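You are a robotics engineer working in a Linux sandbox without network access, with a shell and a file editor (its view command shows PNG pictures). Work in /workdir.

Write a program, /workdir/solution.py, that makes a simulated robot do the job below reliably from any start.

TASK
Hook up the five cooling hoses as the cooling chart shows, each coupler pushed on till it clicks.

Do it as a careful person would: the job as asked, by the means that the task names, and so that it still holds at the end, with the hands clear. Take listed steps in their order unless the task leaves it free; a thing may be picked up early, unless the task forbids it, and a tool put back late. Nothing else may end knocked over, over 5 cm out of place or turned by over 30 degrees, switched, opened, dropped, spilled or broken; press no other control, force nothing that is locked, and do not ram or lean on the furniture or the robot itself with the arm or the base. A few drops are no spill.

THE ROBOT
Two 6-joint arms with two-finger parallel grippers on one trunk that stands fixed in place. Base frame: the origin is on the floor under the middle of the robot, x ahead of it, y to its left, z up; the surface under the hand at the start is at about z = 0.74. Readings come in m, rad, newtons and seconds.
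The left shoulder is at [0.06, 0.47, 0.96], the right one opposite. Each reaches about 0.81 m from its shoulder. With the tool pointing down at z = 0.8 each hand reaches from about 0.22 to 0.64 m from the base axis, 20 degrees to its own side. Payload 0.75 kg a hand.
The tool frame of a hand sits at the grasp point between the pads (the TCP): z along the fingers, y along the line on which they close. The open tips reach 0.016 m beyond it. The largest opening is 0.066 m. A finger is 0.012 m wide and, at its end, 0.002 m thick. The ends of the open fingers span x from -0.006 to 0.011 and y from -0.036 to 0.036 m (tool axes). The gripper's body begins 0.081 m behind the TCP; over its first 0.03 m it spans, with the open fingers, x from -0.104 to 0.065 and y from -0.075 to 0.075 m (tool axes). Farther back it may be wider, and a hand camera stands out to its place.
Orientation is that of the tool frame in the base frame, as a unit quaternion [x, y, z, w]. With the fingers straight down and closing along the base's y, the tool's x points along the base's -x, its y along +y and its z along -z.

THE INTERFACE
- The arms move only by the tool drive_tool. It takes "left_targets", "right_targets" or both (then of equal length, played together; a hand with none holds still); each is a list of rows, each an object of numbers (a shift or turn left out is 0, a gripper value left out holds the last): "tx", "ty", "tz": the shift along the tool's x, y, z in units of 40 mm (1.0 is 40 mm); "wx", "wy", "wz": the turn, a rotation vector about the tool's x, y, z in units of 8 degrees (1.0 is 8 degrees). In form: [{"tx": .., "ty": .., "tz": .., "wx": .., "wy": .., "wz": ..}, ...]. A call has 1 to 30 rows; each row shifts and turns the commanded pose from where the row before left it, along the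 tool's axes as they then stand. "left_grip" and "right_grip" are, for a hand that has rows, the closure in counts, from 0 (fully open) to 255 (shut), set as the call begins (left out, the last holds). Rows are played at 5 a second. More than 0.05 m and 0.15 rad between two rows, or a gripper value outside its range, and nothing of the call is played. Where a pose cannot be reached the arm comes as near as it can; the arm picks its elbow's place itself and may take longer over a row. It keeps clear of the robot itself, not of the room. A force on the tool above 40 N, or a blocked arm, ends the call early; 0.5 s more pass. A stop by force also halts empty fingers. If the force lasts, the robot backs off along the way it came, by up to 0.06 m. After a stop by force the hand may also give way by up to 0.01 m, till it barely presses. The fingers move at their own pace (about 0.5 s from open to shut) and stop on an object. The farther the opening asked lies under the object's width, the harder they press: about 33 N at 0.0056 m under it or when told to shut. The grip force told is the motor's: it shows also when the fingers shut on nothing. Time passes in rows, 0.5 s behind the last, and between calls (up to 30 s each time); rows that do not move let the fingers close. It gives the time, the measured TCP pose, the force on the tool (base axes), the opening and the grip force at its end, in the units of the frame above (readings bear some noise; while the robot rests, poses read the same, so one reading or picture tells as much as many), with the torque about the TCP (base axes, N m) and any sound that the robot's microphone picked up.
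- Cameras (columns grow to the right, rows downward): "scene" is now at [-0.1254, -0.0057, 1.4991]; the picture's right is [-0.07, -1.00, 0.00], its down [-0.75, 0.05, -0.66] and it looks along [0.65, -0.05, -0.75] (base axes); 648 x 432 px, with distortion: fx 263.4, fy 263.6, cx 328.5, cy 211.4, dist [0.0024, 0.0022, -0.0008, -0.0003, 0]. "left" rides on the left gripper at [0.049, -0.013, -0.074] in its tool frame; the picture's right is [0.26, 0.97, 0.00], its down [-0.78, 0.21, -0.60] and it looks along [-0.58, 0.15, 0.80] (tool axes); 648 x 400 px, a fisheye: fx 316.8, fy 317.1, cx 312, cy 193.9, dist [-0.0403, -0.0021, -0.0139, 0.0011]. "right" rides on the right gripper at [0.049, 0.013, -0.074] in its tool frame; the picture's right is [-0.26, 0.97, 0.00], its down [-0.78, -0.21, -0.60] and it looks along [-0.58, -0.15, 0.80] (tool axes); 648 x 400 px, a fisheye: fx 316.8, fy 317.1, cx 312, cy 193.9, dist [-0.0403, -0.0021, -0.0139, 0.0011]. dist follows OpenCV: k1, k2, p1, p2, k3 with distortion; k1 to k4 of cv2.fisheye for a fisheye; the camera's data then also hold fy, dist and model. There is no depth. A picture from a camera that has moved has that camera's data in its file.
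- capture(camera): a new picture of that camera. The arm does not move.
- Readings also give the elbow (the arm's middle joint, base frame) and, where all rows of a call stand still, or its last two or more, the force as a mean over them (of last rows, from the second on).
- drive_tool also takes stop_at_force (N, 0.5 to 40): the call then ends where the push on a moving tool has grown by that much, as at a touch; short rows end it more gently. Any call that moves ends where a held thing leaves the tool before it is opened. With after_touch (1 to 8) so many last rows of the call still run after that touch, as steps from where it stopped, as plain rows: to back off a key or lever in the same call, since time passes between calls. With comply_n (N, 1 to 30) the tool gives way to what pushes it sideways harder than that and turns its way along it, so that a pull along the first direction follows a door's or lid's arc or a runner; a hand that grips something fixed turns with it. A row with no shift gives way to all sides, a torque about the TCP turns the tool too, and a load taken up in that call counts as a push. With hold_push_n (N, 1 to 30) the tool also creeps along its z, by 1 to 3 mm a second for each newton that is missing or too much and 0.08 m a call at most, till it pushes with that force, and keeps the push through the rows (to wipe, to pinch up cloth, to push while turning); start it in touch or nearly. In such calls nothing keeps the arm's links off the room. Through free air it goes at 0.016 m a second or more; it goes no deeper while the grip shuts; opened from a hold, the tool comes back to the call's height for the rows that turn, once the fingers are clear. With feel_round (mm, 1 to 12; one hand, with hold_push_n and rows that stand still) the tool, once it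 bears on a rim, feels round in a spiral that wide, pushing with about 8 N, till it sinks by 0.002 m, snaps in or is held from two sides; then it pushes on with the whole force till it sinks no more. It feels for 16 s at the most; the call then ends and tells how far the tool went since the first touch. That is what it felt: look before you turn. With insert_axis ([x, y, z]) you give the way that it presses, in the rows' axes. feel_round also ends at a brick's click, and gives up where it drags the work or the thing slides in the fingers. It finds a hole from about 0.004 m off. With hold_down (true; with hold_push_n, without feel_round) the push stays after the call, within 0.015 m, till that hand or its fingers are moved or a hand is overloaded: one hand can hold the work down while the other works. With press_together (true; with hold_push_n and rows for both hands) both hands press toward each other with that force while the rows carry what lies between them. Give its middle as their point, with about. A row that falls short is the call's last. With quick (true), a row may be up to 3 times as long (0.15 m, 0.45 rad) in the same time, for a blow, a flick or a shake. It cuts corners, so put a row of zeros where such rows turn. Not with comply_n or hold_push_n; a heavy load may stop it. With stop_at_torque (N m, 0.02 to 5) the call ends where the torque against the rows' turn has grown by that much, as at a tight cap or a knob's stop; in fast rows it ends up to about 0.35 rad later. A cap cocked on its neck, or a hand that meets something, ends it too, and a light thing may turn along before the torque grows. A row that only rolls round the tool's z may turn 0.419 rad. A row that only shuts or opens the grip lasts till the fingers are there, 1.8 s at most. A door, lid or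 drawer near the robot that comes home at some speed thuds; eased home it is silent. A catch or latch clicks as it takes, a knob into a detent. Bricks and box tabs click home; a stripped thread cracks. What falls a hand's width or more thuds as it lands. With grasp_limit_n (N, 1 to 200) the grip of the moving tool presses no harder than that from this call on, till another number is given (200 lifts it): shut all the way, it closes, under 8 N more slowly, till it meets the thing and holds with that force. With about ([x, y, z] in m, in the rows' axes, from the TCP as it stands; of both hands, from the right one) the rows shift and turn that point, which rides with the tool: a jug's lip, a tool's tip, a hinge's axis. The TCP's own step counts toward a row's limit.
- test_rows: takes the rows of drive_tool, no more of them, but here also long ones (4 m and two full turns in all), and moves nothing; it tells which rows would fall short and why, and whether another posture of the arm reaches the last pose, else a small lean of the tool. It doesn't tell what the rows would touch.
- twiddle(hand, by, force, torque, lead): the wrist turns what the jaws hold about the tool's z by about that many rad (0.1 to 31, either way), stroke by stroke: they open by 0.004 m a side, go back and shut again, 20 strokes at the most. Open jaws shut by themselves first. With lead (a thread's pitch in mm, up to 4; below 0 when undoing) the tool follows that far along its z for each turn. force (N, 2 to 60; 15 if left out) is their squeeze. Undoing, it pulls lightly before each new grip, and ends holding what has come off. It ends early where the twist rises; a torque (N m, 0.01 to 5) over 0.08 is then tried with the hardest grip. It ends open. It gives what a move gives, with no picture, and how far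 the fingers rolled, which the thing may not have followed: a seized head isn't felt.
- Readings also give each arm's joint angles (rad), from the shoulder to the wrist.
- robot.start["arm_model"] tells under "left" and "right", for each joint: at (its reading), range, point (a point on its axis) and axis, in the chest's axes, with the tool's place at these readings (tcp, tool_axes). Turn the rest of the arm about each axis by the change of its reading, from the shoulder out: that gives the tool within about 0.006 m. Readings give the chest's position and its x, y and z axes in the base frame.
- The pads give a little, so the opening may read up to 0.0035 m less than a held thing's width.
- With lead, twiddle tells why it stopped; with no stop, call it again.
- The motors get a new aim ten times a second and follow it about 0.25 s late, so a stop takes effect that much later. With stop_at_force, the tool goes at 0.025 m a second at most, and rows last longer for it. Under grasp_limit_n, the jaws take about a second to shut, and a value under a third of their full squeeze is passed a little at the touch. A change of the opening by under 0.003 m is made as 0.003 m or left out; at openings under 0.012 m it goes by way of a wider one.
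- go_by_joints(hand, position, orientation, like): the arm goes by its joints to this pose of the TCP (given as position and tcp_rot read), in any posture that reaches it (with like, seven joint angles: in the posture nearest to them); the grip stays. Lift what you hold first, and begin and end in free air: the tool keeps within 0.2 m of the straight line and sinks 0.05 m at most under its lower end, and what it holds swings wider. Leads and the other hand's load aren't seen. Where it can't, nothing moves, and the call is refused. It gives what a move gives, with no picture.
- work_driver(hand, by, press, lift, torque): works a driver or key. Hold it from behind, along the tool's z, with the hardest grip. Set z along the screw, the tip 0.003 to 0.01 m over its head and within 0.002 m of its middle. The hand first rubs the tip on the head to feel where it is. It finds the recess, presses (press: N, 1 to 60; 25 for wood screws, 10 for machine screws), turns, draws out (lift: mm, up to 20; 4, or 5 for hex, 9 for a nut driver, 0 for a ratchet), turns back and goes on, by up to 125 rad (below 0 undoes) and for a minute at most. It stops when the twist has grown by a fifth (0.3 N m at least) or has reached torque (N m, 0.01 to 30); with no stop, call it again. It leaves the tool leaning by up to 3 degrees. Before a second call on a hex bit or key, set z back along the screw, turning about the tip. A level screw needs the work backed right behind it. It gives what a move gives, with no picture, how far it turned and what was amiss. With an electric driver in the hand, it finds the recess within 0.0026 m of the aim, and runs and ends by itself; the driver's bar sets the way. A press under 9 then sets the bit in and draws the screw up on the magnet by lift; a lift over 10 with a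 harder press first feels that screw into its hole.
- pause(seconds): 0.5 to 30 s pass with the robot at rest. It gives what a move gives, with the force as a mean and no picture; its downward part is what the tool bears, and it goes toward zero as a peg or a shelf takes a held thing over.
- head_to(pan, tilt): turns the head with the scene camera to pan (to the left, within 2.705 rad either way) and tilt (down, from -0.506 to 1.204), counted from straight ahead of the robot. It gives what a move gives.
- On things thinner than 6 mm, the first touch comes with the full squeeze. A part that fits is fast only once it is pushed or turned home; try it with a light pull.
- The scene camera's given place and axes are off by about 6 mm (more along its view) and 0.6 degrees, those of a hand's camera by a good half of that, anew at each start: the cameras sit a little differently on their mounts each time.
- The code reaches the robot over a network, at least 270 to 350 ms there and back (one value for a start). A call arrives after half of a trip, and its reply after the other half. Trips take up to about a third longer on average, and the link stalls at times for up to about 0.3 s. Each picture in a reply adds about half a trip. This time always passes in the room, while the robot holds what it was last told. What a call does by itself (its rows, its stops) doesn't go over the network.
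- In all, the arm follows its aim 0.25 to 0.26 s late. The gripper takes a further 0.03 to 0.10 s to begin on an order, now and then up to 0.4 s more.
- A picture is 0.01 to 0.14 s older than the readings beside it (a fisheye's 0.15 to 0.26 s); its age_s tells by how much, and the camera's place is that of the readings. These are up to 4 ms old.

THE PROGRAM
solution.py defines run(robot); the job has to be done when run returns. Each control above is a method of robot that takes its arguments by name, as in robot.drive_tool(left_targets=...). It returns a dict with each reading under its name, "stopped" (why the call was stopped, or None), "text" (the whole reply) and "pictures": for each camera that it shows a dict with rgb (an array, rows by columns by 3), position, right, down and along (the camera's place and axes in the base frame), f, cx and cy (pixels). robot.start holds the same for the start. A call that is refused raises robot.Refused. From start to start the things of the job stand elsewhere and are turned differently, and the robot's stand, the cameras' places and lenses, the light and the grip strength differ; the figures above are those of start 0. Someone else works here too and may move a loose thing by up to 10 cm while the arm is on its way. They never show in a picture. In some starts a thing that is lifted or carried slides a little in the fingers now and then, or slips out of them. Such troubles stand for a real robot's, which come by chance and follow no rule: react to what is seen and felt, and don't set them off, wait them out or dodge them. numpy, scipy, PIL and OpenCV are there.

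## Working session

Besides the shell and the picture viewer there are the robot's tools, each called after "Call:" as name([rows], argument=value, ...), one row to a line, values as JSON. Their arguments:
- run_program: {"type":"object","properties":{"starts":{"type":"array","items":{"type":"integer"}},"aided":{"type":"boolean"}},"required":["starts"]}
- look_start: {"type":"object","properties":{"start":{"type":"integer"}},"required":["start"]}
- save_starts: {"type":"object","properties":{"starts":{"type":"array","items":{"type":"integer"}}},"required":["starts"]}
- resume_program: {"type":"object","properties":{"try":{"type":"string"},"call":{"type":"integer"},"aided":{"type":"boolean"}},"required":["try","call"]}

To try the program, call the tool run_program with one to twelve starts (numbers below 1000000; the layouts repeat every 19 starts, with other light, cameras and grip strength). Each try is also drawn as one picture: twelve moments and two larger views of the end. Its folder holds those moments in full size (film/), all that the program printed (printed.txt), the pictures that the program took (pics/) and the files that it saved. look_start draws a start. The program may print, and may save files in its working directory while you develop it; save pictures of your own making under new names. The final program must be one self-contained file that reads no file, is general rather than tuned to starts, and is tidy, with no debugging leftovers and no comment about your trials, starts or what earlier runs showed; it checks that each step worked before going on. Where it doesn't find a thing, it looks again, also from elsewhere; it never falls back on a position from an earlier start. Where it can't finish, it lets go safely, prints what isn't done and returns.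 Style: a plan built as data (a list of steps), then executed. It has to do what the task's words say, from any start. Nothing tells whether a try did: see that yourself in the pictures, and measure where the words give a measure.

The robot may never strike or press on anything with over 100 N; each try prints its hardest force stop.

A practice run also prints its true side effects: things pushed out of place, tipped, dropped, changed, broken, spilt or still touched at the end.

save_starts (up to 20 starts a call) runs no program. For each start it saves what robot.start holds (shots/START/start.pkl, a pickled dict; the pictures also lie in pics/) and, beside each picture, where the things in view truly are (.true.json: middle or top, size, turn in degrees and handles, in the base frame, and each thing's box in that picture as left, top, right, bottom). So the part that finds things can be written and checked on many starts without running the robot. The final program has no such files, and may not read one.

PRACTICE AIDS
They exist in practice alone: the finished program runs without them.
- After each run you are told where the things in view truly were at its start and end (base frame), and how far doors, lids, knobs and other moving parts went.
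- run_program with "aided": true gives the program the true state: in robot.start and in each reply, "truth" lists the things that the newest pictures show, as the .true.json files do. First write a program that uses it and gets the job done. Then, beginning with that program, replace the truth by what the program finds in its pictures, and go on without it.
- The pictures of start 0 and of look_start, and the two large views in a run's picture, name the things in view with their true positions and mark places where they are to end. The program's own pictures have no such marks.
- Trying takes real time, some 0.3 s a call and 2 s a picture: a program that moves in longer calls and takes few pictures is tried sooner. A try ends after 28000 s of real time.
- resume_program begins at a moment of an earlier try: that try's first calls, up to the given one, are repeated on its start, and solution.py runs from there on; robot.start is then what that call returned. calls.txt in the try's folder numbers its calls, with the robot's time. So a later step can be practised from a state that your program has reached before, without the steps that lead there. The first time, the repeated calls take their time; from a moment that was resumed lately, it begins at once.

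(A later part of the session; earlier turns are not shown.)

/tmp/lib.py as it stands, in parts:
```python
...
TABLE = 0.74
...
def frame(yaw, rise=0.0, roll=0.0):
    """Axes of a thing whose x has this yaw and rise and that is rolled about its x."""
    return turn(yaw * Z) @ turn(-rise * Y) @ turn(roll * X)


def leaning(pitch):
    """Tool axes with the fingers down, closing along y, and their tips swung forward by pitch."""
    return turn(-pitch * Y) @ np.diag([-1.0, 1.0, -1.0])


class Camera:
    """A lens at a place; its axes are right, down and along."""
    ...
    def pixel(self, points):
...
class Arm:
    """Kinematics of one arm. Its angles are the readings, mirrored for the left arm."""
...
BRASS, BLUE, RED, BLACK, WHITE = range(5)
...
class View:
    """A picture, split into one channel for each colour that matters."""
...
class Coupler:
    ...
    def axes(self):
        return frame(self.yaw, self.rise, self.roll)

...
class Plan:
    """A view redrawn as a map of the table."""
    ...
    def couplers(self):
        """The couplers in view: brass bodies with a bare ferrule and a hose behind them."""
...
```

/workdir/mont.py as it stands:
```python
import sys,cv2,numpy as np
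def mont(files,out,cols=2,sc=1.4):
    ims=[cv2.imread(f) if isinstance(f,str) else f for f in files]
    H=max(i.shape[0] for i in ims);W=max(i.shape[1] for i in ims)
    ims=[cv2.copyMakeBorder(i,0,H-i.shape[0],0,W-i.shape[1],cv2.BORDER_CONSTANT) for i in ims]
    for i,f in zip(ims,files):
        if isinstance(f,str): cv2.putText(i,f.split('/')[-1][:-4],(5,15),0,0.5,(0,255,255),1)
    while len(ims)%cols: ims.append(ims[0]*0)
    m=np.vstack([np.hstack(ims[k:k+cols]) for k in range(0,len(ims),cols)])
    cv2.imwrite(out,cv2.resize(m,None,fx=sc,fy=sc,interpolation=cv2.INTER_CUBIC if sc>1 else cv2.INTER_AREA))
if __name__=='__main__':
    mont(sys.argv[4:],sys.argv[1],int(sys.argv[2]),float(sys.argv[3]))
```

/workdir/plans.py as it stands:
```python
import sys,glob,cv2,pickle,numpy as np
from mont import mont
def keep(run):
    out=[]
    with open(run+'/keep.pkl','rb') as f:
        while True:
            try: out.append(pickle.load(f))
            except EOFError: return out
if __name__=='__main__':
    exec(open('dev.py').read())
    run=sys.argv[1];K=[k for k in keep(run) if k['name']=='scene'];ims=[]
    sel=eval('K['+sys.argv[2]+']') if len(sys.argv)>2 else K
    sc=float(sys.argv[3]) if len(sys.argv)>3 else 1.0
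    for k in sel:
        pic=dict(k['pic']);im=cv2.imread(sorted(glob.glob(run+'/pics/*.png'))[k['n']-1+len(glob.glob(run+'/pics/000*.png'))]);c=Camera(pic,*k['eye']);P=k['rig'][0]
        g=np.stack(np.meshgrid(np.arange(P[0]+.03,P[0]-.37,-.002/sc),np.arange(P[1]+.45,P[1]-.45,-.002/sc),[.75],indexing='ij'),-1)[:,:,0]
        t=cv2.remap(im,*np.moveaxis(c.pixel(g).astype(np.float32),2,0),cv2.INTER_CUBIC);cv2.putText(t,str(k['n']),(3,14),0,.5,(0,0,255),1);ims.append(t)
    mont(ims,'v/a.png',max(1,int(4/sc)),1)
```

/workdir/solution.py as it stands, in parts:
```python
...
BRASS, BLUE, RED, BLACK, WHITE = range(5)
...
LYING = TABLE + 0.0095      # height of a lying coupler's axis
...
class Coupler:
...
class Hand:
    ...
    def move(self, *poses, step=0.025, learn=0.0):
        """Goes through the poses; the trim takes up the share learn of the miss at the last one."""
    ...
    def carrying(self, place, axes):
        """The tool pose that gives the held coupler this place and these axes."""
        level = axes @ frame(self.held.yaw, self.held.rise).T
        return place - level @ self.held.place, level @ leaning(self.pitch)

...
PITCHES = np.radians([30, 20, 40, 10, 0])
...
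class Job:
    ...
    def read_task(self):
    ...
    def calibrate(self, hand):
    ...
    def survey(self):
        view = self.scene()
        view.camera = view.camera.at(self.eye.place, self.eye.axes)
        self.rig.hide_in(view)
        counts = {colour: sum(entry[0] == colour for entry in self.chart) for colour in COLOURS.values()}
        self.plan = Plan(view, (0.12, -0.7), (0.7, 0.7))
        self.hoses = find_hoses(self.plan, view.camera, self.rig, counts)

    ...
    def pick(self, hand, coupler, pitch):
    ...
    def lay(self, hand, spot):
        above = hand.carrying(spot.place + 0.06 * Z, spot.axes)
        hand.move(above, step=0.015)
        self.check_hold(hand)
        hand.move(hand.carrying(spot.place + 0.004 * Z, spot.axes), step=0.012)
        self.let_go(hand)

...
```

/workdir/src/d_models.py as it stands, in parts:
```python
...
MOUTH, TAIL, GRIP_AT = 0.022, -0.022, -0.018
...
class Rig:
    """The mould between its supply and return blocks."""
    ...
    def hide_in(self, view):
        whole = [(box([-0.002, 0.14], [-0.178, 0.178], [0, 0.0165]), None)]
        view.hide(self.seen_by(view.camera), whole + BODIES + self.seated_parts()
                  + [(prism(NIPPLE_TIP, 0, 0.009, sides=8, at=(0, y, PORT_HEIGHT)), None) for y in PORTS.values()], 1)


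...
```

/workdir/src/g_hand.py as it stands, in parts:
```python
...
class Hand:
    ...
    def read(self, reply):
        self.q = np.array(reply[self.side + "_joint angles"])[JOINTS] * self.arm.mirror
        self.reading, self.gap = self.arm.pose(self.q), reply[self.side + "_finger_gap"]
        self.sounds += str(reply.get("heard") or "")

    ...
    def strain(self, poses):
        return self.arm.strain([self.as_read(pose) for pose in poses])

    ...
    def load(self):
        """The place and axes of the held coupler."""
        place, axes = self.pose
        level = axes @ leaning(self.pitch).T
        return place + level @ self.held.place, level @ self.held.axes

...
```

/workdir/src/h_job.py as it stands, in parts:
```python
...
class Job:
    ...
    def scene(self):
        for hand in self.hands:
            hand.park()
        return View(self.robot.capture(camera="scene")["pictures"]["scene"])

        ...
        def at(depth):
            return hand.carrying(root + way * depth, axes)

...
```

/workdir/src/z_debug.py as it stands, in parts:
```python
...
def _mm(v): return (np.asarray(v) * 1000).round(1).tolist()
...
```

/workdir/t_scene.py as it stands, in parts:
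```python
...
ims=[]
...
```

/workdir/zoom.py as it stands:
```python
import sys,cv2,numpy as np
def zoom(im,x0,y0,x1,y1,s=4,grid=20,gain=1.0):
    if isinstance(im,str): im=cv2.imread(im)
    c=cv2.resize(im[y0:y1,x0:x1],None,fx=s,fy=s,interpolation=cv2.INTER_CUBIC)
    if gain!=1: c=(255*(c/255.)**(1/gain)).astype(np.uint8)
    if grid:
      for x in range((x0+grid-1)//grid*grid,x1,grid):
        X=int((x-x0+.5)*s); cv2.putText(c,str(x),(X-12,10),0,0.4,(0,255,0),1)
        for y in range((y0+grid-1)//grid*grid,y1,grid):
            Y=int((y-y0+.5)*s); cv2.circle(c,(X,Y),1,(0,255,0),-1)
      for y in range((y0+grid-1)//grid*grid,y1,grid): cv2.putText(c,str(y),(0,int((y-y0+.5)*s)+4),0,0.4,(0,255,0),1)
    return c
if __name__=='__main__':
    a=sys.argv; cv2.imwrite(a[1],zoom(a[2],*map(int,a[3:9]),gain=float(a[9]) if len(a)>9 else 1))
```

View /workdir/v/a.png

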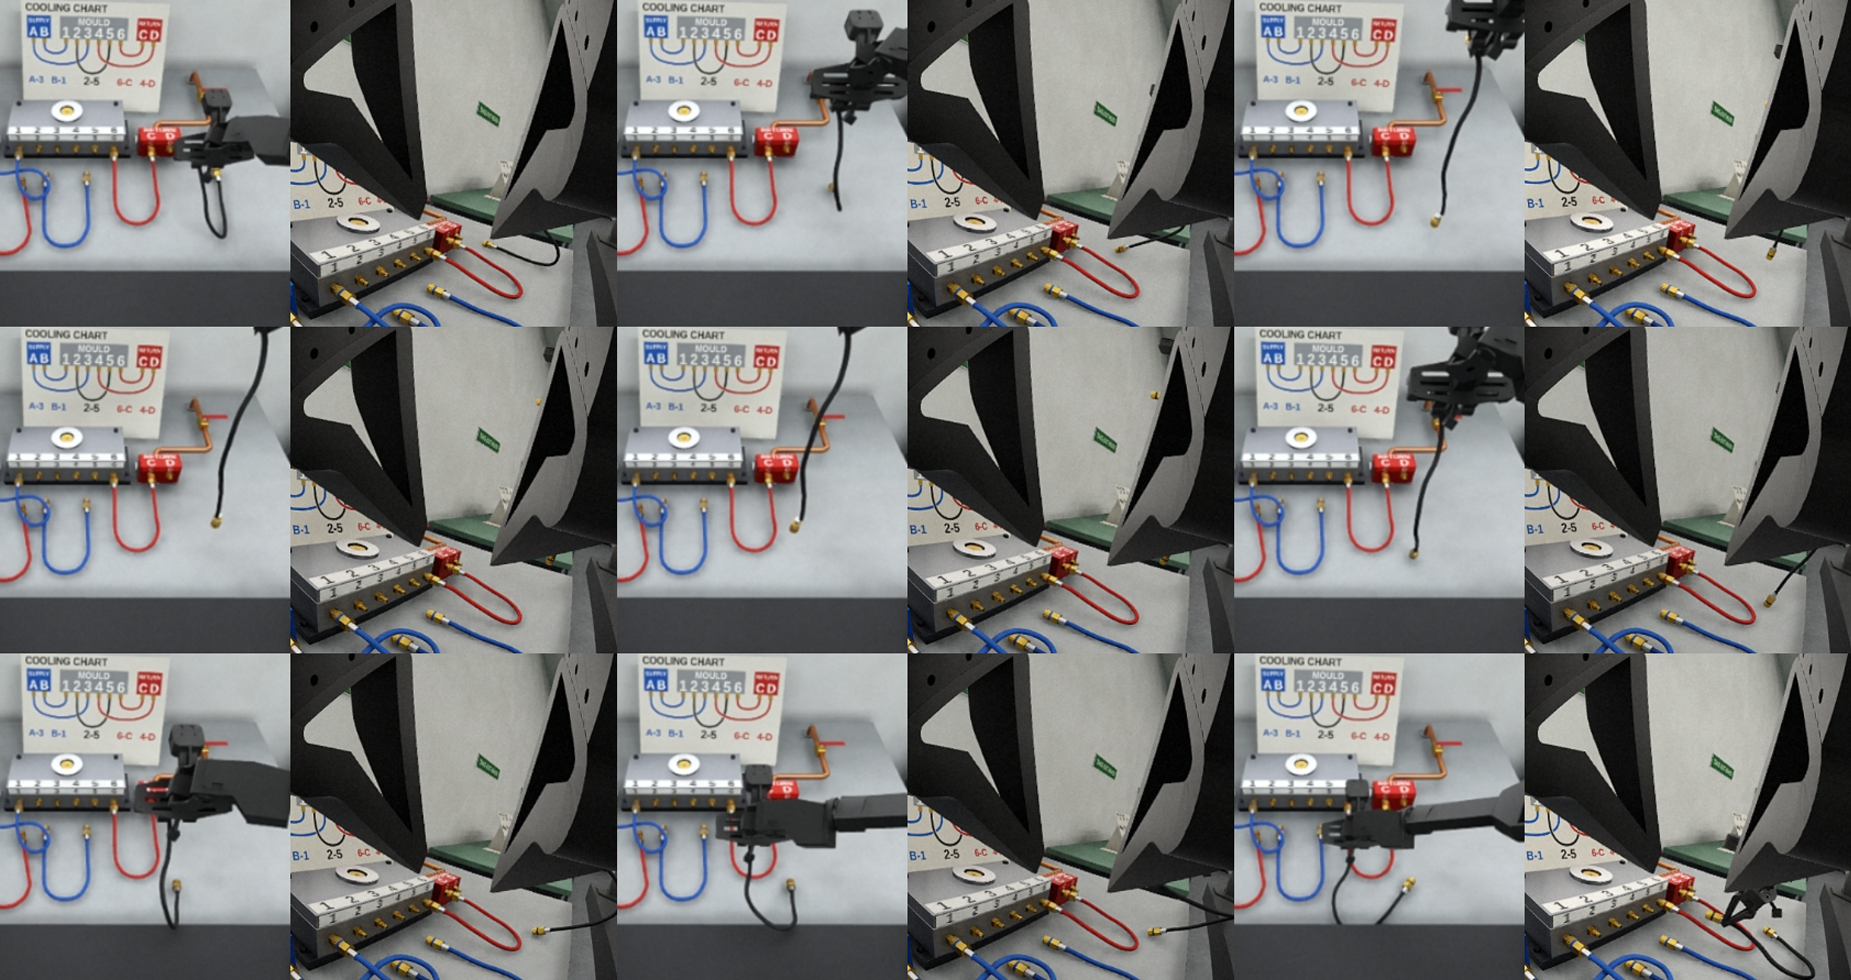

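```bash
cd /workdir
which gcc cc g++ clang; python3 - <<'E'
exec(open('dev.py').read())
import glob,json
L=pickle.load(open('lay19.pkl','rb'));ims=[]
for s in (0,7,4,9):
    f=sorted(glob.glob(f'runs/004_start{s}/pics/*scene.png'))[1]
    j=json.load(open(f[:-4]+'.json'));im=cv2.imread(f);c=Camera(j)
    g=np.stack(np.meshgrid(np.arange(1.0,0.05,-.0025),np.arange(1,-1,-.0025),[.74],indexing='ij'),-1)[:,:,0]
    t=cv2.remap(im,*np.moveaxis(c.pixel(g).astype(np.float32),2,0),cv2.INTER_CUBIC)
    for y in np.arange(-.8,.81,.1):
        for x in np.arange(.1,1,.1): cv2.circle(t,(int((1-y)/.0025),int((1-x)/.0025)),2 if abs(y)<.01 or abs(x-.5)<.01 else 1,(0,255,0),-1)
    ims.append(t)
mont(ims,'v/a.png',2,1)
E
```

```text
which: no gcc in (/usr/local/sbin:/usr/local/bin:/usr/sbin:/usr/bin:/sbin:/bin)
which: no cc in (/usr/local/sbin:/usr/local/bin:/usr/sbin:/usr/bin:/sbin:/bin)
which: no g++ in (/usr/local/sbin:/usr/local/bin:/usr/sbin:/usr/bin:/sbin:/bin)
which: no clang in (/usr/local/sbin:/usr/local/bin:/usr/sbin:/usr/bin:/sbin:/bin)
```

View /workdir/v/a.png

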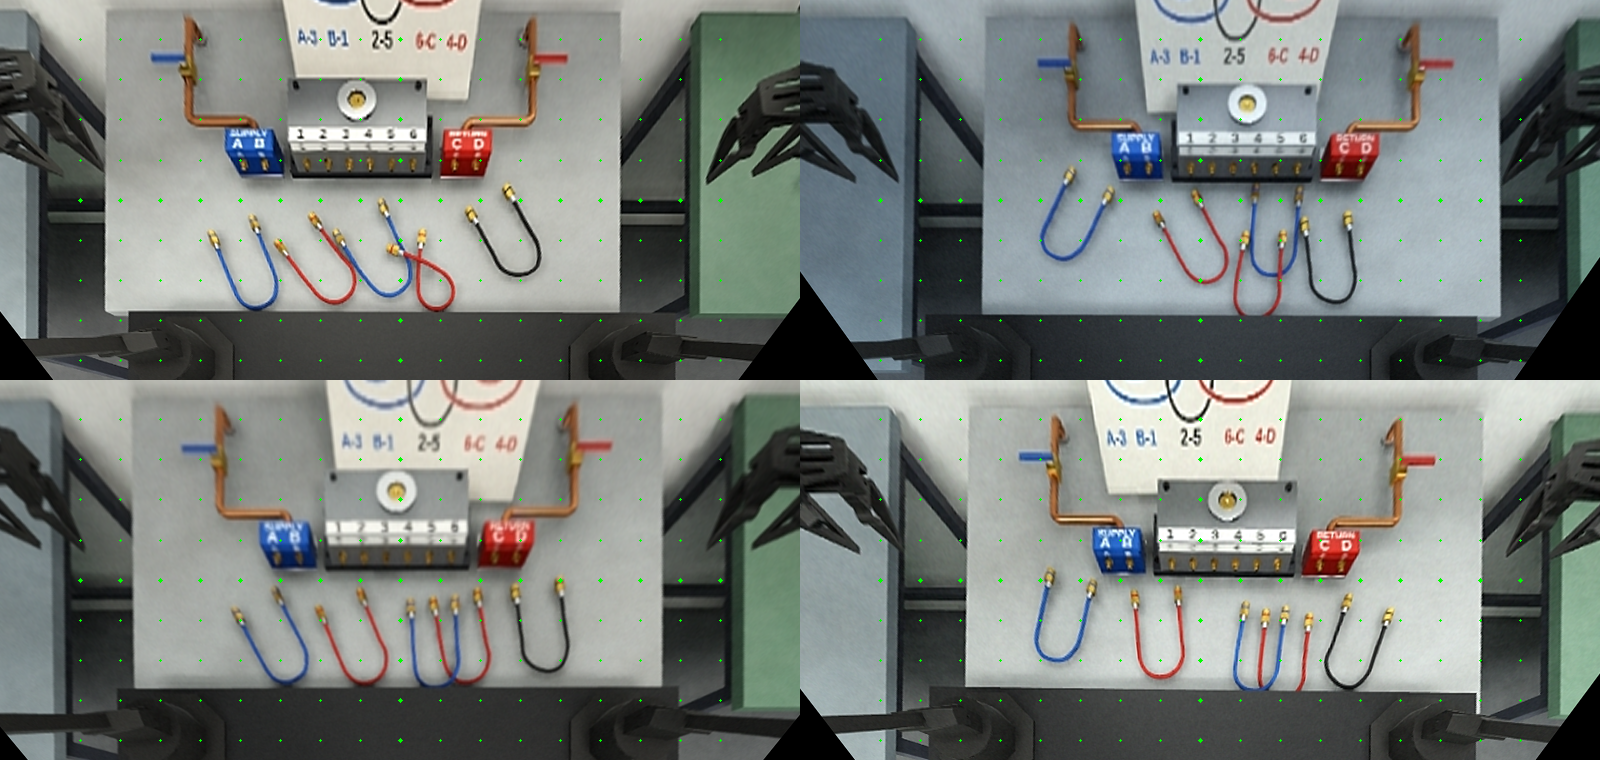

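```bash
cd /workdir && python3 - <<'E'
exec(open('dev.py').read())
S=pickle.load(open('shots/0/start.pkl','rb'));A=Arm(S,'right')
for z in (.40,.47):
  for tp in (30,55,75):
    for fr in (0.5,1):
        print('z',z,'toolpitch',tp,'yawfrac',fr,end='  ')
        for x in (.4,.47,.54,.6):
            ok=[]
            for y in np.arange(-.7,.3,.01):
                psi=fr*np.arctan2(y+.47,x-.06)
                if A.strain([(np.array([x,y,TABLE+z]),frame(psi)@leaning(np.radians(tp)))])<2.5: ok.append(y)
            print(x,(round(min(ok),2),round(max(ok),2),len(ok)) if ok else None,end=' ')
        print()
E
```

```text
z 0.4 toolpitch 30 yawfrac 0.5  0.4 (np.float64(-0.7), np.float64(-0.02), 69) 0.47 (np.float64(-0.7), np.float64(-0.08), 63) 0.54 (np.float64(-0.7), np.float64(-0.16), 55) 0.6 (np.float64(-0.67), np.float64(-0.27), 41) 
z 0.4 toolpitch 30 yawfrac 1  0.4 (np.float64(-0.7), np.float64(-0.01), 70) 0.47 (np.float64(-0.7), np.float64(-0.07), 64) 0.54 (np.float64(-0.7), np.float64(-0.15), 56) 0.6 (np.float64(-0.67), np.float64(-0.27), 41) 
z 0.4 toolpitch 55 yawfrac 0.5  0.4 (np.float64(-0.7), np.float64(0.08), 79) 0.47 (np.float64(-0.7), np.float64(0.04), 75) 0.54 (np.float64(-0.7), np.float64(-0.02), 69) 0.6 (np.float64(-0.7), np.float64(-0.08), 63) 
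z 0.4 toolpitch 55 yawfrac 1  0.4 (np.float64(-0.7), np.float64(0.11), 82) 0.47 (np.float64(-0.7), np.float64(0.07), 78) 0.54 (np.float64(-0.7), np.float64(0.01), 72) 0.6 (np.float64(-0.7), np.float64(-0.06), 65) 
z 0.4 toolpitch 75 yawfrac 0.5  0.4 (np.float64(-0.7), np.float64(0.14), 80) 0.47 (np.float64(-0.7), np.float64(0.11), 67) 0.54 (np.float64(-0.7), np.float64(0.06), 56) 0.6 (np.float64(-0.7), np.float64(0.01), 47) 
z 0.4 toolpitch 75 yawfrac 1  0.4 (np.float64(0.09), np.float64(0.18), 10) 0.47 (np.float64(0.04), np.float64(0.14), 11) 0.54 (np.float64(-0.02), np.float64(0.09), 12) 0.6 (np.float64(-0.1), np.float64(0.03), 14) 
z 0.47 toolpitch 30 yawfrac 0.5  0.4 (np.float64(-0.7), np.float64(-0.1), 61) 0.47 (np.float64(-0.7), np.float64(-0.17), 54) 0.54 (np.float64(-0.65), np.float64(-0.29), 37) 0.6 None 
z 0.47 toolpitch 30 yawfrac 1  0.4 (np.float64(-0.7), np.float64(-0.08), 63) 0.47 (np.float64(-0.7), np.float64(-0.16), 55) 0.54 (np.float64(-0.66), np.float64(-0.28), 39) 0.6 None 
z 0.47 toolpitch 55 yawfrac 0.5  0.4 (np.float64(-0.7), np.float64(0.03), 74) 0.47 (np.float64(-0.7), np.float64(-0.02), 69) 0.54 (np.float64(-0.7), np.float64(-0.08), 63) 0.6 (np.float64(-0.7), np.float64(-0.16), 55) 
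z 0.47 toolpitch 55 yawfrac 1  0.4 (np.float64(-0.7), np.float64(0.06), 77) 0.47 (np.float64(-0.7), np.float64(0.01), 72) 0.54 (np.float64(-0.7), np.float64(-0.06), 65) 0.6 (np.float64(-0.7), np.float64(-0.14), 57) 
z 0.47 toolpitch 75 yawfrac 0.5  0.4 (np.float64(-0.7), np.float64(0.1), 81) 0.47 (np.float64(-0.7), np.float64(0.06), 77) 0.54 (np.float64(-0.7), np.float64(0.01), 72) 0.6 (np.float64(-0.7), np.float64(-0.04), 67) 
z 0.47 toolpitch 75 yawfrac 1  0.4 (np.float64(-0.7), np.float64(0.14), 85) 0.47 (np.float64(-0.7), np.float64(0.1), 81) 0.54 (np.float64(-0.7), np.float64(0.04), 75) 0.6 (np.float64(-0.7), np.float64(-0.02), 69) 
```

```bash
cd /workdir && cat > x13.py <<'E'

def run(robot):
    job=Job(robot);job.read_task();hand=job.hands[1];job.calibrate(hand);rig=job.rig
    def free():
        r=robot.capture(camera='scene');T=r['truth'];T=T['things'] if isinstance(T,dict) else T
        cs=[t for t in T if t['name']=='black hose coupler'];p=hand.load()[0]
        cs=[t for t in cs if np.linalg.norm(np.array(t['centre'])-p)>.04]
        ho=[t for t in T if t['name']=='black hose']
        return (np.array(cs[0]['centre']),cs[0]['yaw']+90,cs[0].get('tilt'),ho and min(c[0] for c in ho[0]['corners'])) if cs else (np.zeros(3),0,0,0)
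    for side in (1,-1):
        job.survey()
        c=max([c for h in job.hoses if h.colour==BLACK for c in h.ends if isinstance(c,Coupler)],key=lambda c:c.place[1]*side)
        job.pick(hand,c,PITCHES[0])
        for psi,al,bow,dy in ((0,0,0,.11),(0,30,0,.11),(0,30,.06,.11),(0,30,.06,.2),(0,30,0,.2),(35,30,0,.11),(35,30,.06,.11),(35,30,.06,.2),(35,40,.1,.11),(0,30,.06,.11)):
            y0=rig.place[1]-.46-side*.05
            ax=frame(np.radians(psi),np.radians(al))
            P=np.array([.46,y0,TABLE+.47])+(.09-.0015*al)*frame(np.radians(psi))[:,0]
            p=hand.load()[0]
            hand.move(hand.carrying(np.r_[p[:2],TABLE+.15],np.eye(3)),hand.carrying(P,ax),step=.02)
            robot.pause(seconds=1);h=free()
            H=np.array([.49,y0+side*dy,TABLE+.06])
            poses=[hand.carrying(P-.05*Z,ax)]
            for t in (.25,.5,.75,1):
                q=P-.05*Z+(H-P+.05*Z)*t;q[1]=P[1]+(H[1]-P[1])*t**1.5;q[0]-=bow*4*t*(1-t)
                poses.append(hand.carrying(q,frame(np.radians(psi)*(1-t),np.radians(al)*(1-t))))
            hand.move(*poses,step=.015);f=free()
            print(side,psi,al,bow,dy,'hang',_mm(h[0]-P),h[2],'laid',_mm(f[0]-[.46,y0,TABLE]),f[1],'bottom',f[3],hand.gap)
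        job.lay(hand,Coupler(BLACK,np.r_[H[:2],LYING],0.))
E
cat src/[a-y]_*.py x13.py src/z_debug.py > solution.py; python3 -c "import solution"
```

```text
(no output)
```

Call:
run_program(starts=[17,12], aided=true)

```text
start 17: the program ran to its end; ended at 442 s after 164 calls; force stops 0; side effects: none; picture: runs/021_start17/film.png
truly, at the start (base frame, m): blue hose middle [0.385, 0.279, 0.746]; blue hose coupler middle [0.508, 0.308, 0.75], turned -102.0 degrees; blue hose coupler middle [0.486, 0.203, 0.75], turned -102.0 degrees; blue hose middle [0.38, -0.157, 0.746]; blue hose coupler middle [0.459, -0.057, 0.75], turned -63.0 degrees; blue hose coupler middle [0.506, -0.154, 0.75], turned -64.0 degrees; black hose middle [0.307, -0.414, 0.746]; black hose coupler middle [0.425, -0.369, 0.75], turned -94.0 degrees; black hose coupler middle [0.417, -0.477, 0.75], turned -94.0 degrees; red hose middle [0.299, 0.069, 0.746]; red hose coupler middle [0.42, 0.104, 0.75], turned -99.0 degrees; red hose coupler middle [0.403, -0.003, 0.75], turned -99.0 degrees; red hose middle [0.28, -0.191, 0.749]; red hose coupler middle [0.398, -0.138, 0.751], turned -88.0 degrees; red hose coupler middle [0.391, -0.239, 0.75], turned -87.0 degrees
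truly, at the end (base frame, m): blue hose middle [0.385, 0.279, 0.746]; blue hose coupler middle [0.508, 0.308, 0.75], turned -102.0 degrees; blue hose coupler middle [0.486, 0.203, 0.75], turned -102.0 degrees; blue hose middle [0.38, -0.157, 0.746]; blue hose coupler middle [0.459, -0.057, 0.75], turned -63.0 degrees; blue hose coupler middle [0.506, -0.154, 0.75], turned -64.0 degrees; black hose middle [0.357, -0.612, 0.746]; black hose coupler middle [0.429, -0.512, 0.75], turned -68.0 degrees; black hose coupler middle [0.497, -0.634, 0.75], turned -80.0 degrees; red hose middle [0.299, 0.069, 0.746]; red hose coupler middle [0.42, 0.104, 0.75], turned -99.0 degrees; red hose coupler middle [0.403, -0.003, 0.75], turned -99.0 degrees; red hose middle [0.28, -0.191, 0.749]; red hose coupler middle [0.398, -0.138, 0.751], turned -88.0 degrees; red hose coupler middle [0.391, -0.239, 0.75], turned -87.0 degrees
1 0 0 0 0.11 hang [-71.0, -11.8, -366.0] 8 laid [-2.0, 22.2, 10.0] -9.0 bottom 0.297 0.0108
1 0 30 0 0.11 hang [-79.0, -4.8, -392.0] 4 laid [-13.0, -6.8, 10.0] -25.0 bottom 0.297 0.0108
1 0 30 0.06 0.11 hang [-73.0, 17.2, -392.0] 2 laid [-16.0, -24.8, 10.0] -22.0 bottom 0.296 0.0108
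1 0 30 0.06 0.2 hang [-65.0, 26.2, -393.0] 4 laid [-17.0, -27.8, 10.0] -43.0 bottom 0.321 0.0108
1 0 30 0 0.2 hang [-54.0, 7.2, -394.0] 6 laid [-20.0, -15.8, 10.0] -49.0 bottom 0.314 0.0108
1 35 30 0 0.11 hang [-36.9, -24.6, -394.0] 8 laid [-8.0, -38.8, 10.0] -29.0 bottom 0.303 0.0108
1 35 30 0.06 0.11 hang [-49.9, -5.6, -393.0] 9 laid [-4.0, -42.8, 10.0] -20.0 bottom 0.302 0.0108
1 35 30 0.06 0.2 hang [-48.9, -13.6, -395.0] 8 laid [0.0, -40.8, 10.0] -43.0 bottom 0.335 0.0108
1 35 40 0.1 0.11 hang [-35.6, -21.0, -404.0] 7 laid [-18.0, -32.8, 10.0] -21.0 bottom 0.294 0.0108
1 0 30 0.06 0.11 hang [-58.0, -4.8, -393.0] 6 laid [-29.0, -9.8, 10.0] -19.0 bottom 0.295 0.0108
-1 0 0 0 0.11 hang [-82.0, 3.2, -368.0] 6 laid [-6.0, -7.8, 10.0] 18.0 bottom 0.3 0.0108
-1 0 30 0 0.11 hang [-74.0, -7.8, -389.0] 3 laid [-15.0, 0.2, 10.0] 24.0 bottom 0.302 0.0108
-1 0 30 0.06 0.11 hang [-69.0, -15.8, -390.0] 4 laid [-28.0, 2.2, 10.0] 17.0 bottom 0.291 0.0108
-1 0 30 0.06 0.2 hang [-61.0, -17.8, -390.0] 5 laid [-20.0, 11.2, 10.0] 39.0 bottom 0.318 0.0108
-1 0 30 0 0.2 hang [-63.0, -6.8, -389.0] 5 laid [-10.0, 4.2, 10.0] 43.0 bottom 0.325 0.0108
-1 35 30 0 0.11 hang [-51.9, -54.6, -394.0] 3 laid [-20.0, -4.8, 10.0] 26.0 bottom 0.296 0.0108
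-1 35 30 0.06 0.11 hang [-62.9, -57.6, -393.0] 3 laid [-25.0, -12.8, 10.0] 16.0 bottom 0.296 0.0108
-1 35 30 0.06 0.2 hang [-61.9, -54.6, -393.0] 3 laid [-18.0, -18.8, 10.0] 32.0 bottom 0.311 0.0108
-1 35 40 0.1 0.11 hang [-50.6, -63.0, -398.0] 2 laid [-37.0, -19.8, 10.0] 16.0 bottom 0.288 0.0108
-1 0 30 0.06 0.11 hang [-58.0, -10.8, -391.0] 6 laid [-31.0, 0.2, 10.0] 19.0 bottom 0.289 0.0108

start 12: the program ran to its end; ended at 450 s after 163 calls; force stops 0; side effects: none; picture: runs/021_start12/film.png
truly, at the start (base frame, m): blue hose middle [0.445, 0.33, 0.746]; blue hose coupler middle [0.57, 0.31, 0.75], turned -124.0 degrees; blue hose coupler middle [0.509, 0.221, 0.75], turned -124.0 degrees; blue hose middle [0.374, -0.103, 0.75]; blue hose coupler middle [0.495, -0.1, 0.75], turned -109.0 degrees; blue hose coupler middle [0.459, -0.202, 0.75], turned -109.0 degrees; black hose middle [0.268, -0.361, 0.746]; black hose coupler middle [0.384, -0.312, 0.75], turned -92.0 degrees; black hose coupler middle [0.38, -0.42, 0.75], turned -92.0 degrees; red hose middle [0.382, 0.024, 0.746]; red hose coupler middle [0.501, 0.065, 0.75], turned -96.0 degrees; red hose coupler middle [0.489, -0.042, 0.75], turned -96.0 degrees; red hose middle [0.255, -0.081, 0.745]; red hose coupler middle [0.38, -0.063, 0.75], turned -107.0 degrees; red hose coupler middle [0.348, -0.166, 0.75], turned -107.0 degrees
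truly, at the end (base frame, m): blue hose middle [0.445, 0.33, 0.746]; blue hose coupler middle [0.57, 0.31, 0.75], turned -124.0 degrees; blue hose coupler middle [0.509, 0.221, 0.75], turned -124.0 degrees; blue hose middle [0.374, -0.103, 0.75]; blue hose coupler middle [0.495, -0.1, 0.75], turned -109.0 degrees; blue hose coupler middle [0.459, -0.202, 0.75], turned -109.0 degrees; black hose middle [0.367, -0.551, 0.746]; black hose coupler middle [0.446, -0.466, 0.75], turned -77.0 degrees; black hose coupler middle [0.505, -0.568, 0.75], turned -79.0 degrees; red hose middle [0.382, 0.024, 0.746]; red hose coupler middle [0.501, 0.065, 0.75], turned -96.0 degrees; red hose coupler middle [0.489, -0.042, 0.75], turned -96.0 degrees; red hose middle [0.255, -0.081, 0.745]; red hose coupler middle [0.38, -0.063, 0.75], turned -107.0 degrees; red hose coupler middle [0.348, -0.166, 0.75], turned -107.0 degrees
1 0 0 0 0.11 hang [-78.0, 24.0, -370.0] 7 laid [-6.0, 29.0, 10.0] -16.0 bottom 0.295 0.0107
1 0 30 0 0.11 hang [-68.0, 8.0, -401.0] 4 laid [-26.0, 15.0, 10.0] -25.0 bottom 0.294 0.0107
1 0 30 0.06 0.11 hang [-59.0, 13.0, -400.0] 5 laid [-22.0, -5.0, 10.0] -20.0 bottom 0.294 0.0107
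1 0 30 0.06 0.2 hang [-61.0, 27.0, -397.0] 5 laid [-12.0, -13.0, 10.0] -40.0 bottom 0.321 0.0107
1 0 30 0 0.2 hang [-55.0, 19.0, -402.0] 6 laid [-16.0, -5.0, 10.0] -46.0 bottom 0.314 0.0107
1 35 30 0 0.11 hang [-38.9, -7.8, -402.0] 8 laid [-7.0, -7.0, 10.0] -27.0 bottom 0.3 0.0111
1 35 30 0.06 0.11 hang [-44.9, 1.2, -403.0] 8 laid [-6.0, -14.0, 10.0] -15.0 bottom 0.297 0.0111
1 35 30 0.06 0.2 hang [-45.9, 5.2, -403.0] 9 laid [-1.0, -11.0, 10.0] -36.0 bottom 0.325 0.0111
1 35 40 0.1 0.11 hang [-31.6, -3.2, -412.0] 7 laid [-13.0, -5.0, 10.0] -13.0 bottom 0.296 0.0111
1 0 30 0.06 0.11 hang [-61.0, 36.0, -402.0] 4 laid [-15.0, -8.0, 10.0] -21.0 bottom 0.293 0.0111
-1 0 0 0 0.11 hang [-76.0, 21.0, -369.0] 8 laid [-5.0, -3.0, 10.0] 13.0 bottom 0.305 0.0107
-1 0 30 0 0.11 hang [-79.0, 5.0, -394.0] 3 laid [-5.0, 14.0, 10.0] 22.0 bottom 0.305 0.0107
-1 0 30 0.06 0.11 hang [-75.0, -9.0, -394.0] 2 laid [-12.0, 23.0, 10.0] 17.0 bottom 0.303 0.0107
-1 0 30 0.06 0.2 hang [-68.0, -14.0, -395.0] 3 laid [-9.0, 30.0, 10.0] 39.0 bottom 0.333 0.0107
-1 0 30 0 0.2 hang [-60.0, 8.0, -396.0] 6 laid [-13.0, 18.0, 10.0] 43.0 bottom 0.324 0.0107
-1 35 30 0 0.11 hang [-49.9, -38.8, -400.0] 4 laid [-21.0, 10.0, 10.0] 28.0 bottom 0.298 0.0107
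-1 35 30 0.06 0.11 hang [-51.9, -38.8, -401.0] 4 laid [-28.0, -14.0, 10.0] 13.0 bottom 0.294 0.0111
-1 35 30 0.06 0.2 hang [-47.9, -24.8, -403.0] 6 laid [-28.0, -25.0, 10.0] 29.0 bottom 0.302 0.0111
-1 35 40 0.1 0.11 hang [-31.6, -20.2, -408.0] 5 laid [-14.0, -16.0, 10.0] 8.0 bottom 0.297 0.0111
-1 0 30 0.06 0.11 hang [-43.0, 21.0, -402.0] 8 laid [-15.0, 1.0, 10.0] 10.0 bottom 0.298 0.0111
```

```bash
cd /workdir
cat t_scene.py; python3 - <<'E'
exec(open('dev.py').read())
import glob,json
L=pickle.load(open('lay19.pkl','rb'));ims=[]
for s in (1,2,3,4,5,6,7,8,9):
    f=sorted(glob.glob(f'runs/004_start{s}/pics/*scene.png'))[1]
    j=json.load(open(f[:-4]+'.json'));im=cv2.imread(f);c=Camera(j);P=L[s][1]
    g=np.stack(np.meshgrid(np.arange(P[0],P[0]-.32,-.001),np.arange(P[1]+.2,P[1]-.35,-.001),[.75],indexing='ij'),-1)[:,:,0]
    t=cv2.remap(im,*np.moveaxis(c.pixel(g).astype(np.float32),2,0),cv2.INTER_CUBIC)
    ims.append(t)
mont(ims,'v/a.png',3,1)
E
```

```text
exec(open('dev.py').read())
import time
ims=[]
for s in range(10):
    r=pickle.load(open(f'runs/004_start{s}/log.pkl','rb'))[1]
    t=time.time();v=View(r['pictures']['scene']);rig=find_rig(v);t1=time.time()-t
    v.camera=align_scene(v,rig,[0,0,0]);rig.hide_in(v)
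    P=Plan(v,(.15,-.62),(.62,.62));H=find_hoses(P,v.camera,rig,{BLUE:2,RED:2,BLACK:1});t=time.time()-t
    cs=[e for h in H for e in h.ends if e]
    T=[t for t in r['truth'] if 'coupler' in t['name']];tp=np.array([t['centre'] for t in T])
    out=[];ex=[]
    for c in cs:
        d=np.linalg.norm(tp[:,:2]-c.place[:2],axis=1);k=d.argmin()
        if d[k]<.03: out.append(np.r_[(c.place-tp[k])[:2]*1000,np.degrees(wrap(c.yaw-np.radians(T[k]['yaw']+90))),c.score,COLOURS[T[k]['name'].split()[0]]==c.colour])
        else: ex.append((c.place[:2].round(2).tolist(),round(float(c.score),2)))
    o=np.array(out);print(s,len(o),'mean',o.mean(0).round(1),'maxdev',np.abs(o-o.mean(0)).max(0).round(1),'minscore',o[:,3].min().round(2),ex,round(t,1),[(len(h.path)*8-8,round(float(h.doubt),3)) for h in H])
    ims.append(drawplan(P,H,1.4))
mont(ims,'v/a.png',2,1)
```

View /workdir/v/a.png

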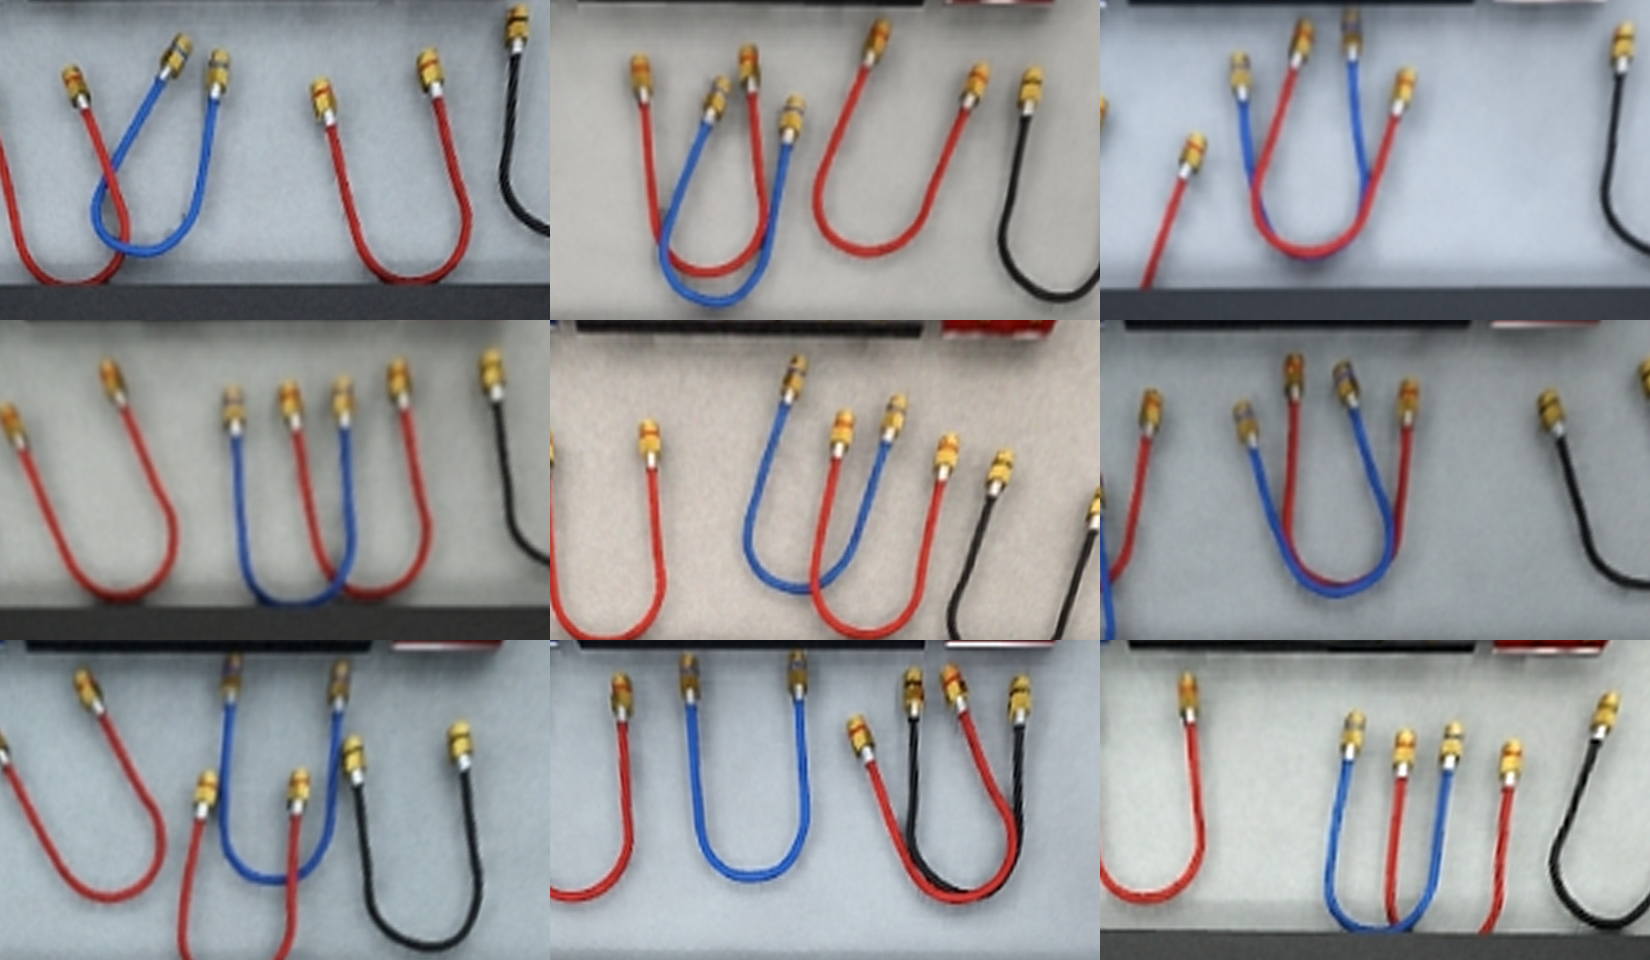

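```bash
cd /workdir && grep -B7 -A4 "held up" runs/020_start5/dbg.txt | cut -c1-170 | head -30; grep -B9 -A1 "didn't close" runs/020_start11/dbg.txt | cut -c1-150 | head -14
```

```text
[90 151s p17]   fit b[536.7, 305.2, 748.7] yaw-31.2 rise-0.0 roll-14.4 s0.19
[91 153s p17]     move [1.0, -0.2, 0.6] [-0.1, -0.1, 0.3] 0.0281 [-0.5, 0.1, -0.3]
[92 153s p18]   fit b[533.5, 305.4, 744.8] yaw-35.9 rise-2.4 roll0.7 s0.82
[93 155s p18]     move [-1.3, 0.4, -1.3] [-0.1, 0.3, -0.1] 0.0281 [0.4, -0.2, 0.6]
[94 157s p18]     move [1.0, -0.2, 0.4] [0.3, -0.1, -0.1] 0.0281 [0.4, -0.2, 0.6]
[95 158s p18]     grip 255 0.0108
[96 160s p18] STOPPED stopped in row 5 (left hand): the held thing left the tool; the commanded pose is now the measured one
[96 160s p18] TROUBLE in move the left hand was held up
[96 160s p18] TROUBLE in pick the left hand was held up
[97 162s p18]     grip 148 0.0281
[98 164s p18]     move [0.6, 1.3, 0.6] [0.2, 0.2, -0.2] 0.0281 [0.4, -0.2, 0.6]
[100 166s p19] survey [('b', [(482, 218, -37), (544, 324, -29)], 0.85), ('b', [(502, -92, -22), None], 0.0), ('b', [(492, 228, -14), None], 0.85), ('r', ['C', '6'], 0.0),
[100 166s p19] PICK left b[544.0, 324.0, 749.5] yaw-30.0 rise0.0 roll0.0 s0.76 pitch 20.0
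[132 225s p26] PICK right k[452.0, -238.0, 749.5] yaw15.0 rise0.0 roll0.0 s0.81 pitch 30.0
[133 231s p26]     move [-1.9, -1.0, 1.1] [-0.0, 0.2, 0.0] 0.0348 [0.0, 0.0, 0.0]
[134 231s p27]   fit k[455.6, -241.2, 749.4] yaw17.8 rise0.8 roll55.2 s0.89
[134 231s p27]   fit k[454.5, -241.3, 750.2] yaw17.6 rise0.3 roll55.6 s0.89
[135 234s p27]     move [-1.3, -1.4, 1.1] [0.2, 0.1, -0.3] 0.0278 [0.6, 0.7, -0.6]
[136 234s p28]   fit k[455.2, -241.5, 750.0] yaw17.3 rise0.9 roll57.9 s0.83
[137 236s p28]     move [0.1, 1.3, -2.3] [-0.2, 0.1, 0.3] 0.0278 [0.6, -0.2, 1.1]
[138 238s p28]     move [0.7, 0.1, 0.5] [-0.1, 0.0, 0.2] 0.0278 [0.6, -0.2, 1.1]
[139 239s p28]     grip 255 0.0205
[139 239s p28] TROUBLE in pick the fingers didn't close on the coupler
[139 239s p28] Traceback (most recent call last):
--
    try: _run(_Robot(robot))
         ~~~~^^^^^^^^^^^^^^^
```

```bash
cd /workdir && cat > kp.py <<'E'
import glob,pickle,cv2,numpy as np
from plans import keep
def kview(k):
    pic=dict(k['pic']);pic['rgb']=cv2.imdecode(pic['rgb'],1);v=View(pic);v.camera=v.camera.at(*k['eye'])
    v.clear=np.unpackbits(k['clear'])[:v.clear.size].reshape(v.clear.shape).astype(np.float32);return v
def krig(k):
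    r=Rig(*k['rig'][:2]);r.taken=dict(k['rig'][2]);return r
E
python3 - <<'E'
exec(open('dev.py').read());exec(open('kp.py').read())
out={}
for run in ['runs/015_start1','runs/015_start4','runs/015_start5','runs/020_start5','runs/020_start11','runs/020_start14']:
    last=None
    for k in keep(run):
        if k['name']!='coupler' or k['found']['score']<.5 or k['found']['place'][2]<.5 or k['n']==last: continue
        last=k['n'];v=kview(k);c=Coupler(**k['found'])
        eye=c.axes.T@(v.camera.place-c.place);a=np.arctan2(eye[2],eye[1])+np.linspace(-.6,.6,7)
        res=[]
        for xs,r in(((.0075,.0085,.0093),.0097),((-.026,-.029,-.032),.0043)):
            P=np.array([[x,r*np.cos(t),r*np.sin(t)] for x in xs for t in a])@c.axes.T+c.place
            px=v.camera.pixel(P);res+=[np.median(v.at(px,ch)[0]) for ch in (BRASS,BLUE,RED,BLACK)]
        out.setdefault(c.colour,[]).append(res)
for col,o in out.items():
    o=np.array(o);print(col,len(o));print(np.percentile(o,[0,10,50,90,100],axis=0).round(2))
k=[k for k in keep('runs/020_start5') if k['name']=='scene' and k['n']==19][0];v=kview(k);rig=krig(k);rig.hide_in(v)
P=Plan(v,(.12,-.7),(.7,.7));print([(c.colour,c.place[:2].round(3),round(np.degrees(c.yaw)),round(float(c.score),2)) for c in P.couplers()])
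E
```

```text
2 40
[[ 0.13  0.    0.29 -0.16  0.07  0.    0.73 -0.23]
 [ 0.19  0.    0.37 -0.14  0.08  0.    0.75 -0.17]
 [ 0.26  0.    0.55 -0.08  0.1   0.    0.85 -0.14]
 [ 0.34  0.    0.76  0.05  0.12  0.    0.97 -0.05]
 [ 0.37  0.    0.9   0.2   0.12  0.    1.    0.15]]
1 43
[[ 0.    0.    0.   -0.12  0.    0.    0.   -0.19]
 [ 0.    0.    0.   -0.07  0.    0.    0.   -0.13]
 [ 0.    0.59  0.    0.03  0.    0.89  0.   -0.03]
 [ 0.41  0.76  0.    0.67  0.    0.98  0.    0.86]
 [ 0.45  0.97  0.81  0.73  0.    1.    0.    0.97]]
3 12
[[0.27 0.   0.   0.22 0.   0.   0.   0.69]
 [0.29 0.   0.   0.23 0.   0.   0.   0.74]
 [0.38 0.   0.   0.34 0.   0.   0.   0.8 ]
 [0.47 0.   0.   0.67 0.03 0.01 0.   0.94]
 [0.52 0.   0.   0.69 0.04 0.02 0.   1.  ]]
[(2, array([0.438, 0.054]), 7, 0.83), (2, array([0.432, 0.162]), 7, 0.83), (3, array([ 0.408, -0.3  ]), -22, 0.82), (3, array([ 0.374, -0.402]), -22, 0.8), (1, array([0.482, 0.218]), -38, 0.76), (1, array([0.544, 0.324]), -30, 0.76), (1, array([ 0.502, -0.092]), -22, 0.72), (2, array([ 0.462, -0.194]), -30, 0.69), (2, array([ 0.422, -0.29 ]), -165, 0.46), (1, array([0.492, 0.228]), -15, 0.37), (1, array([0.532, 0.314]), -53, 0.32), (1, array([0.552, 0.336]), -7, 0.31)]
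```

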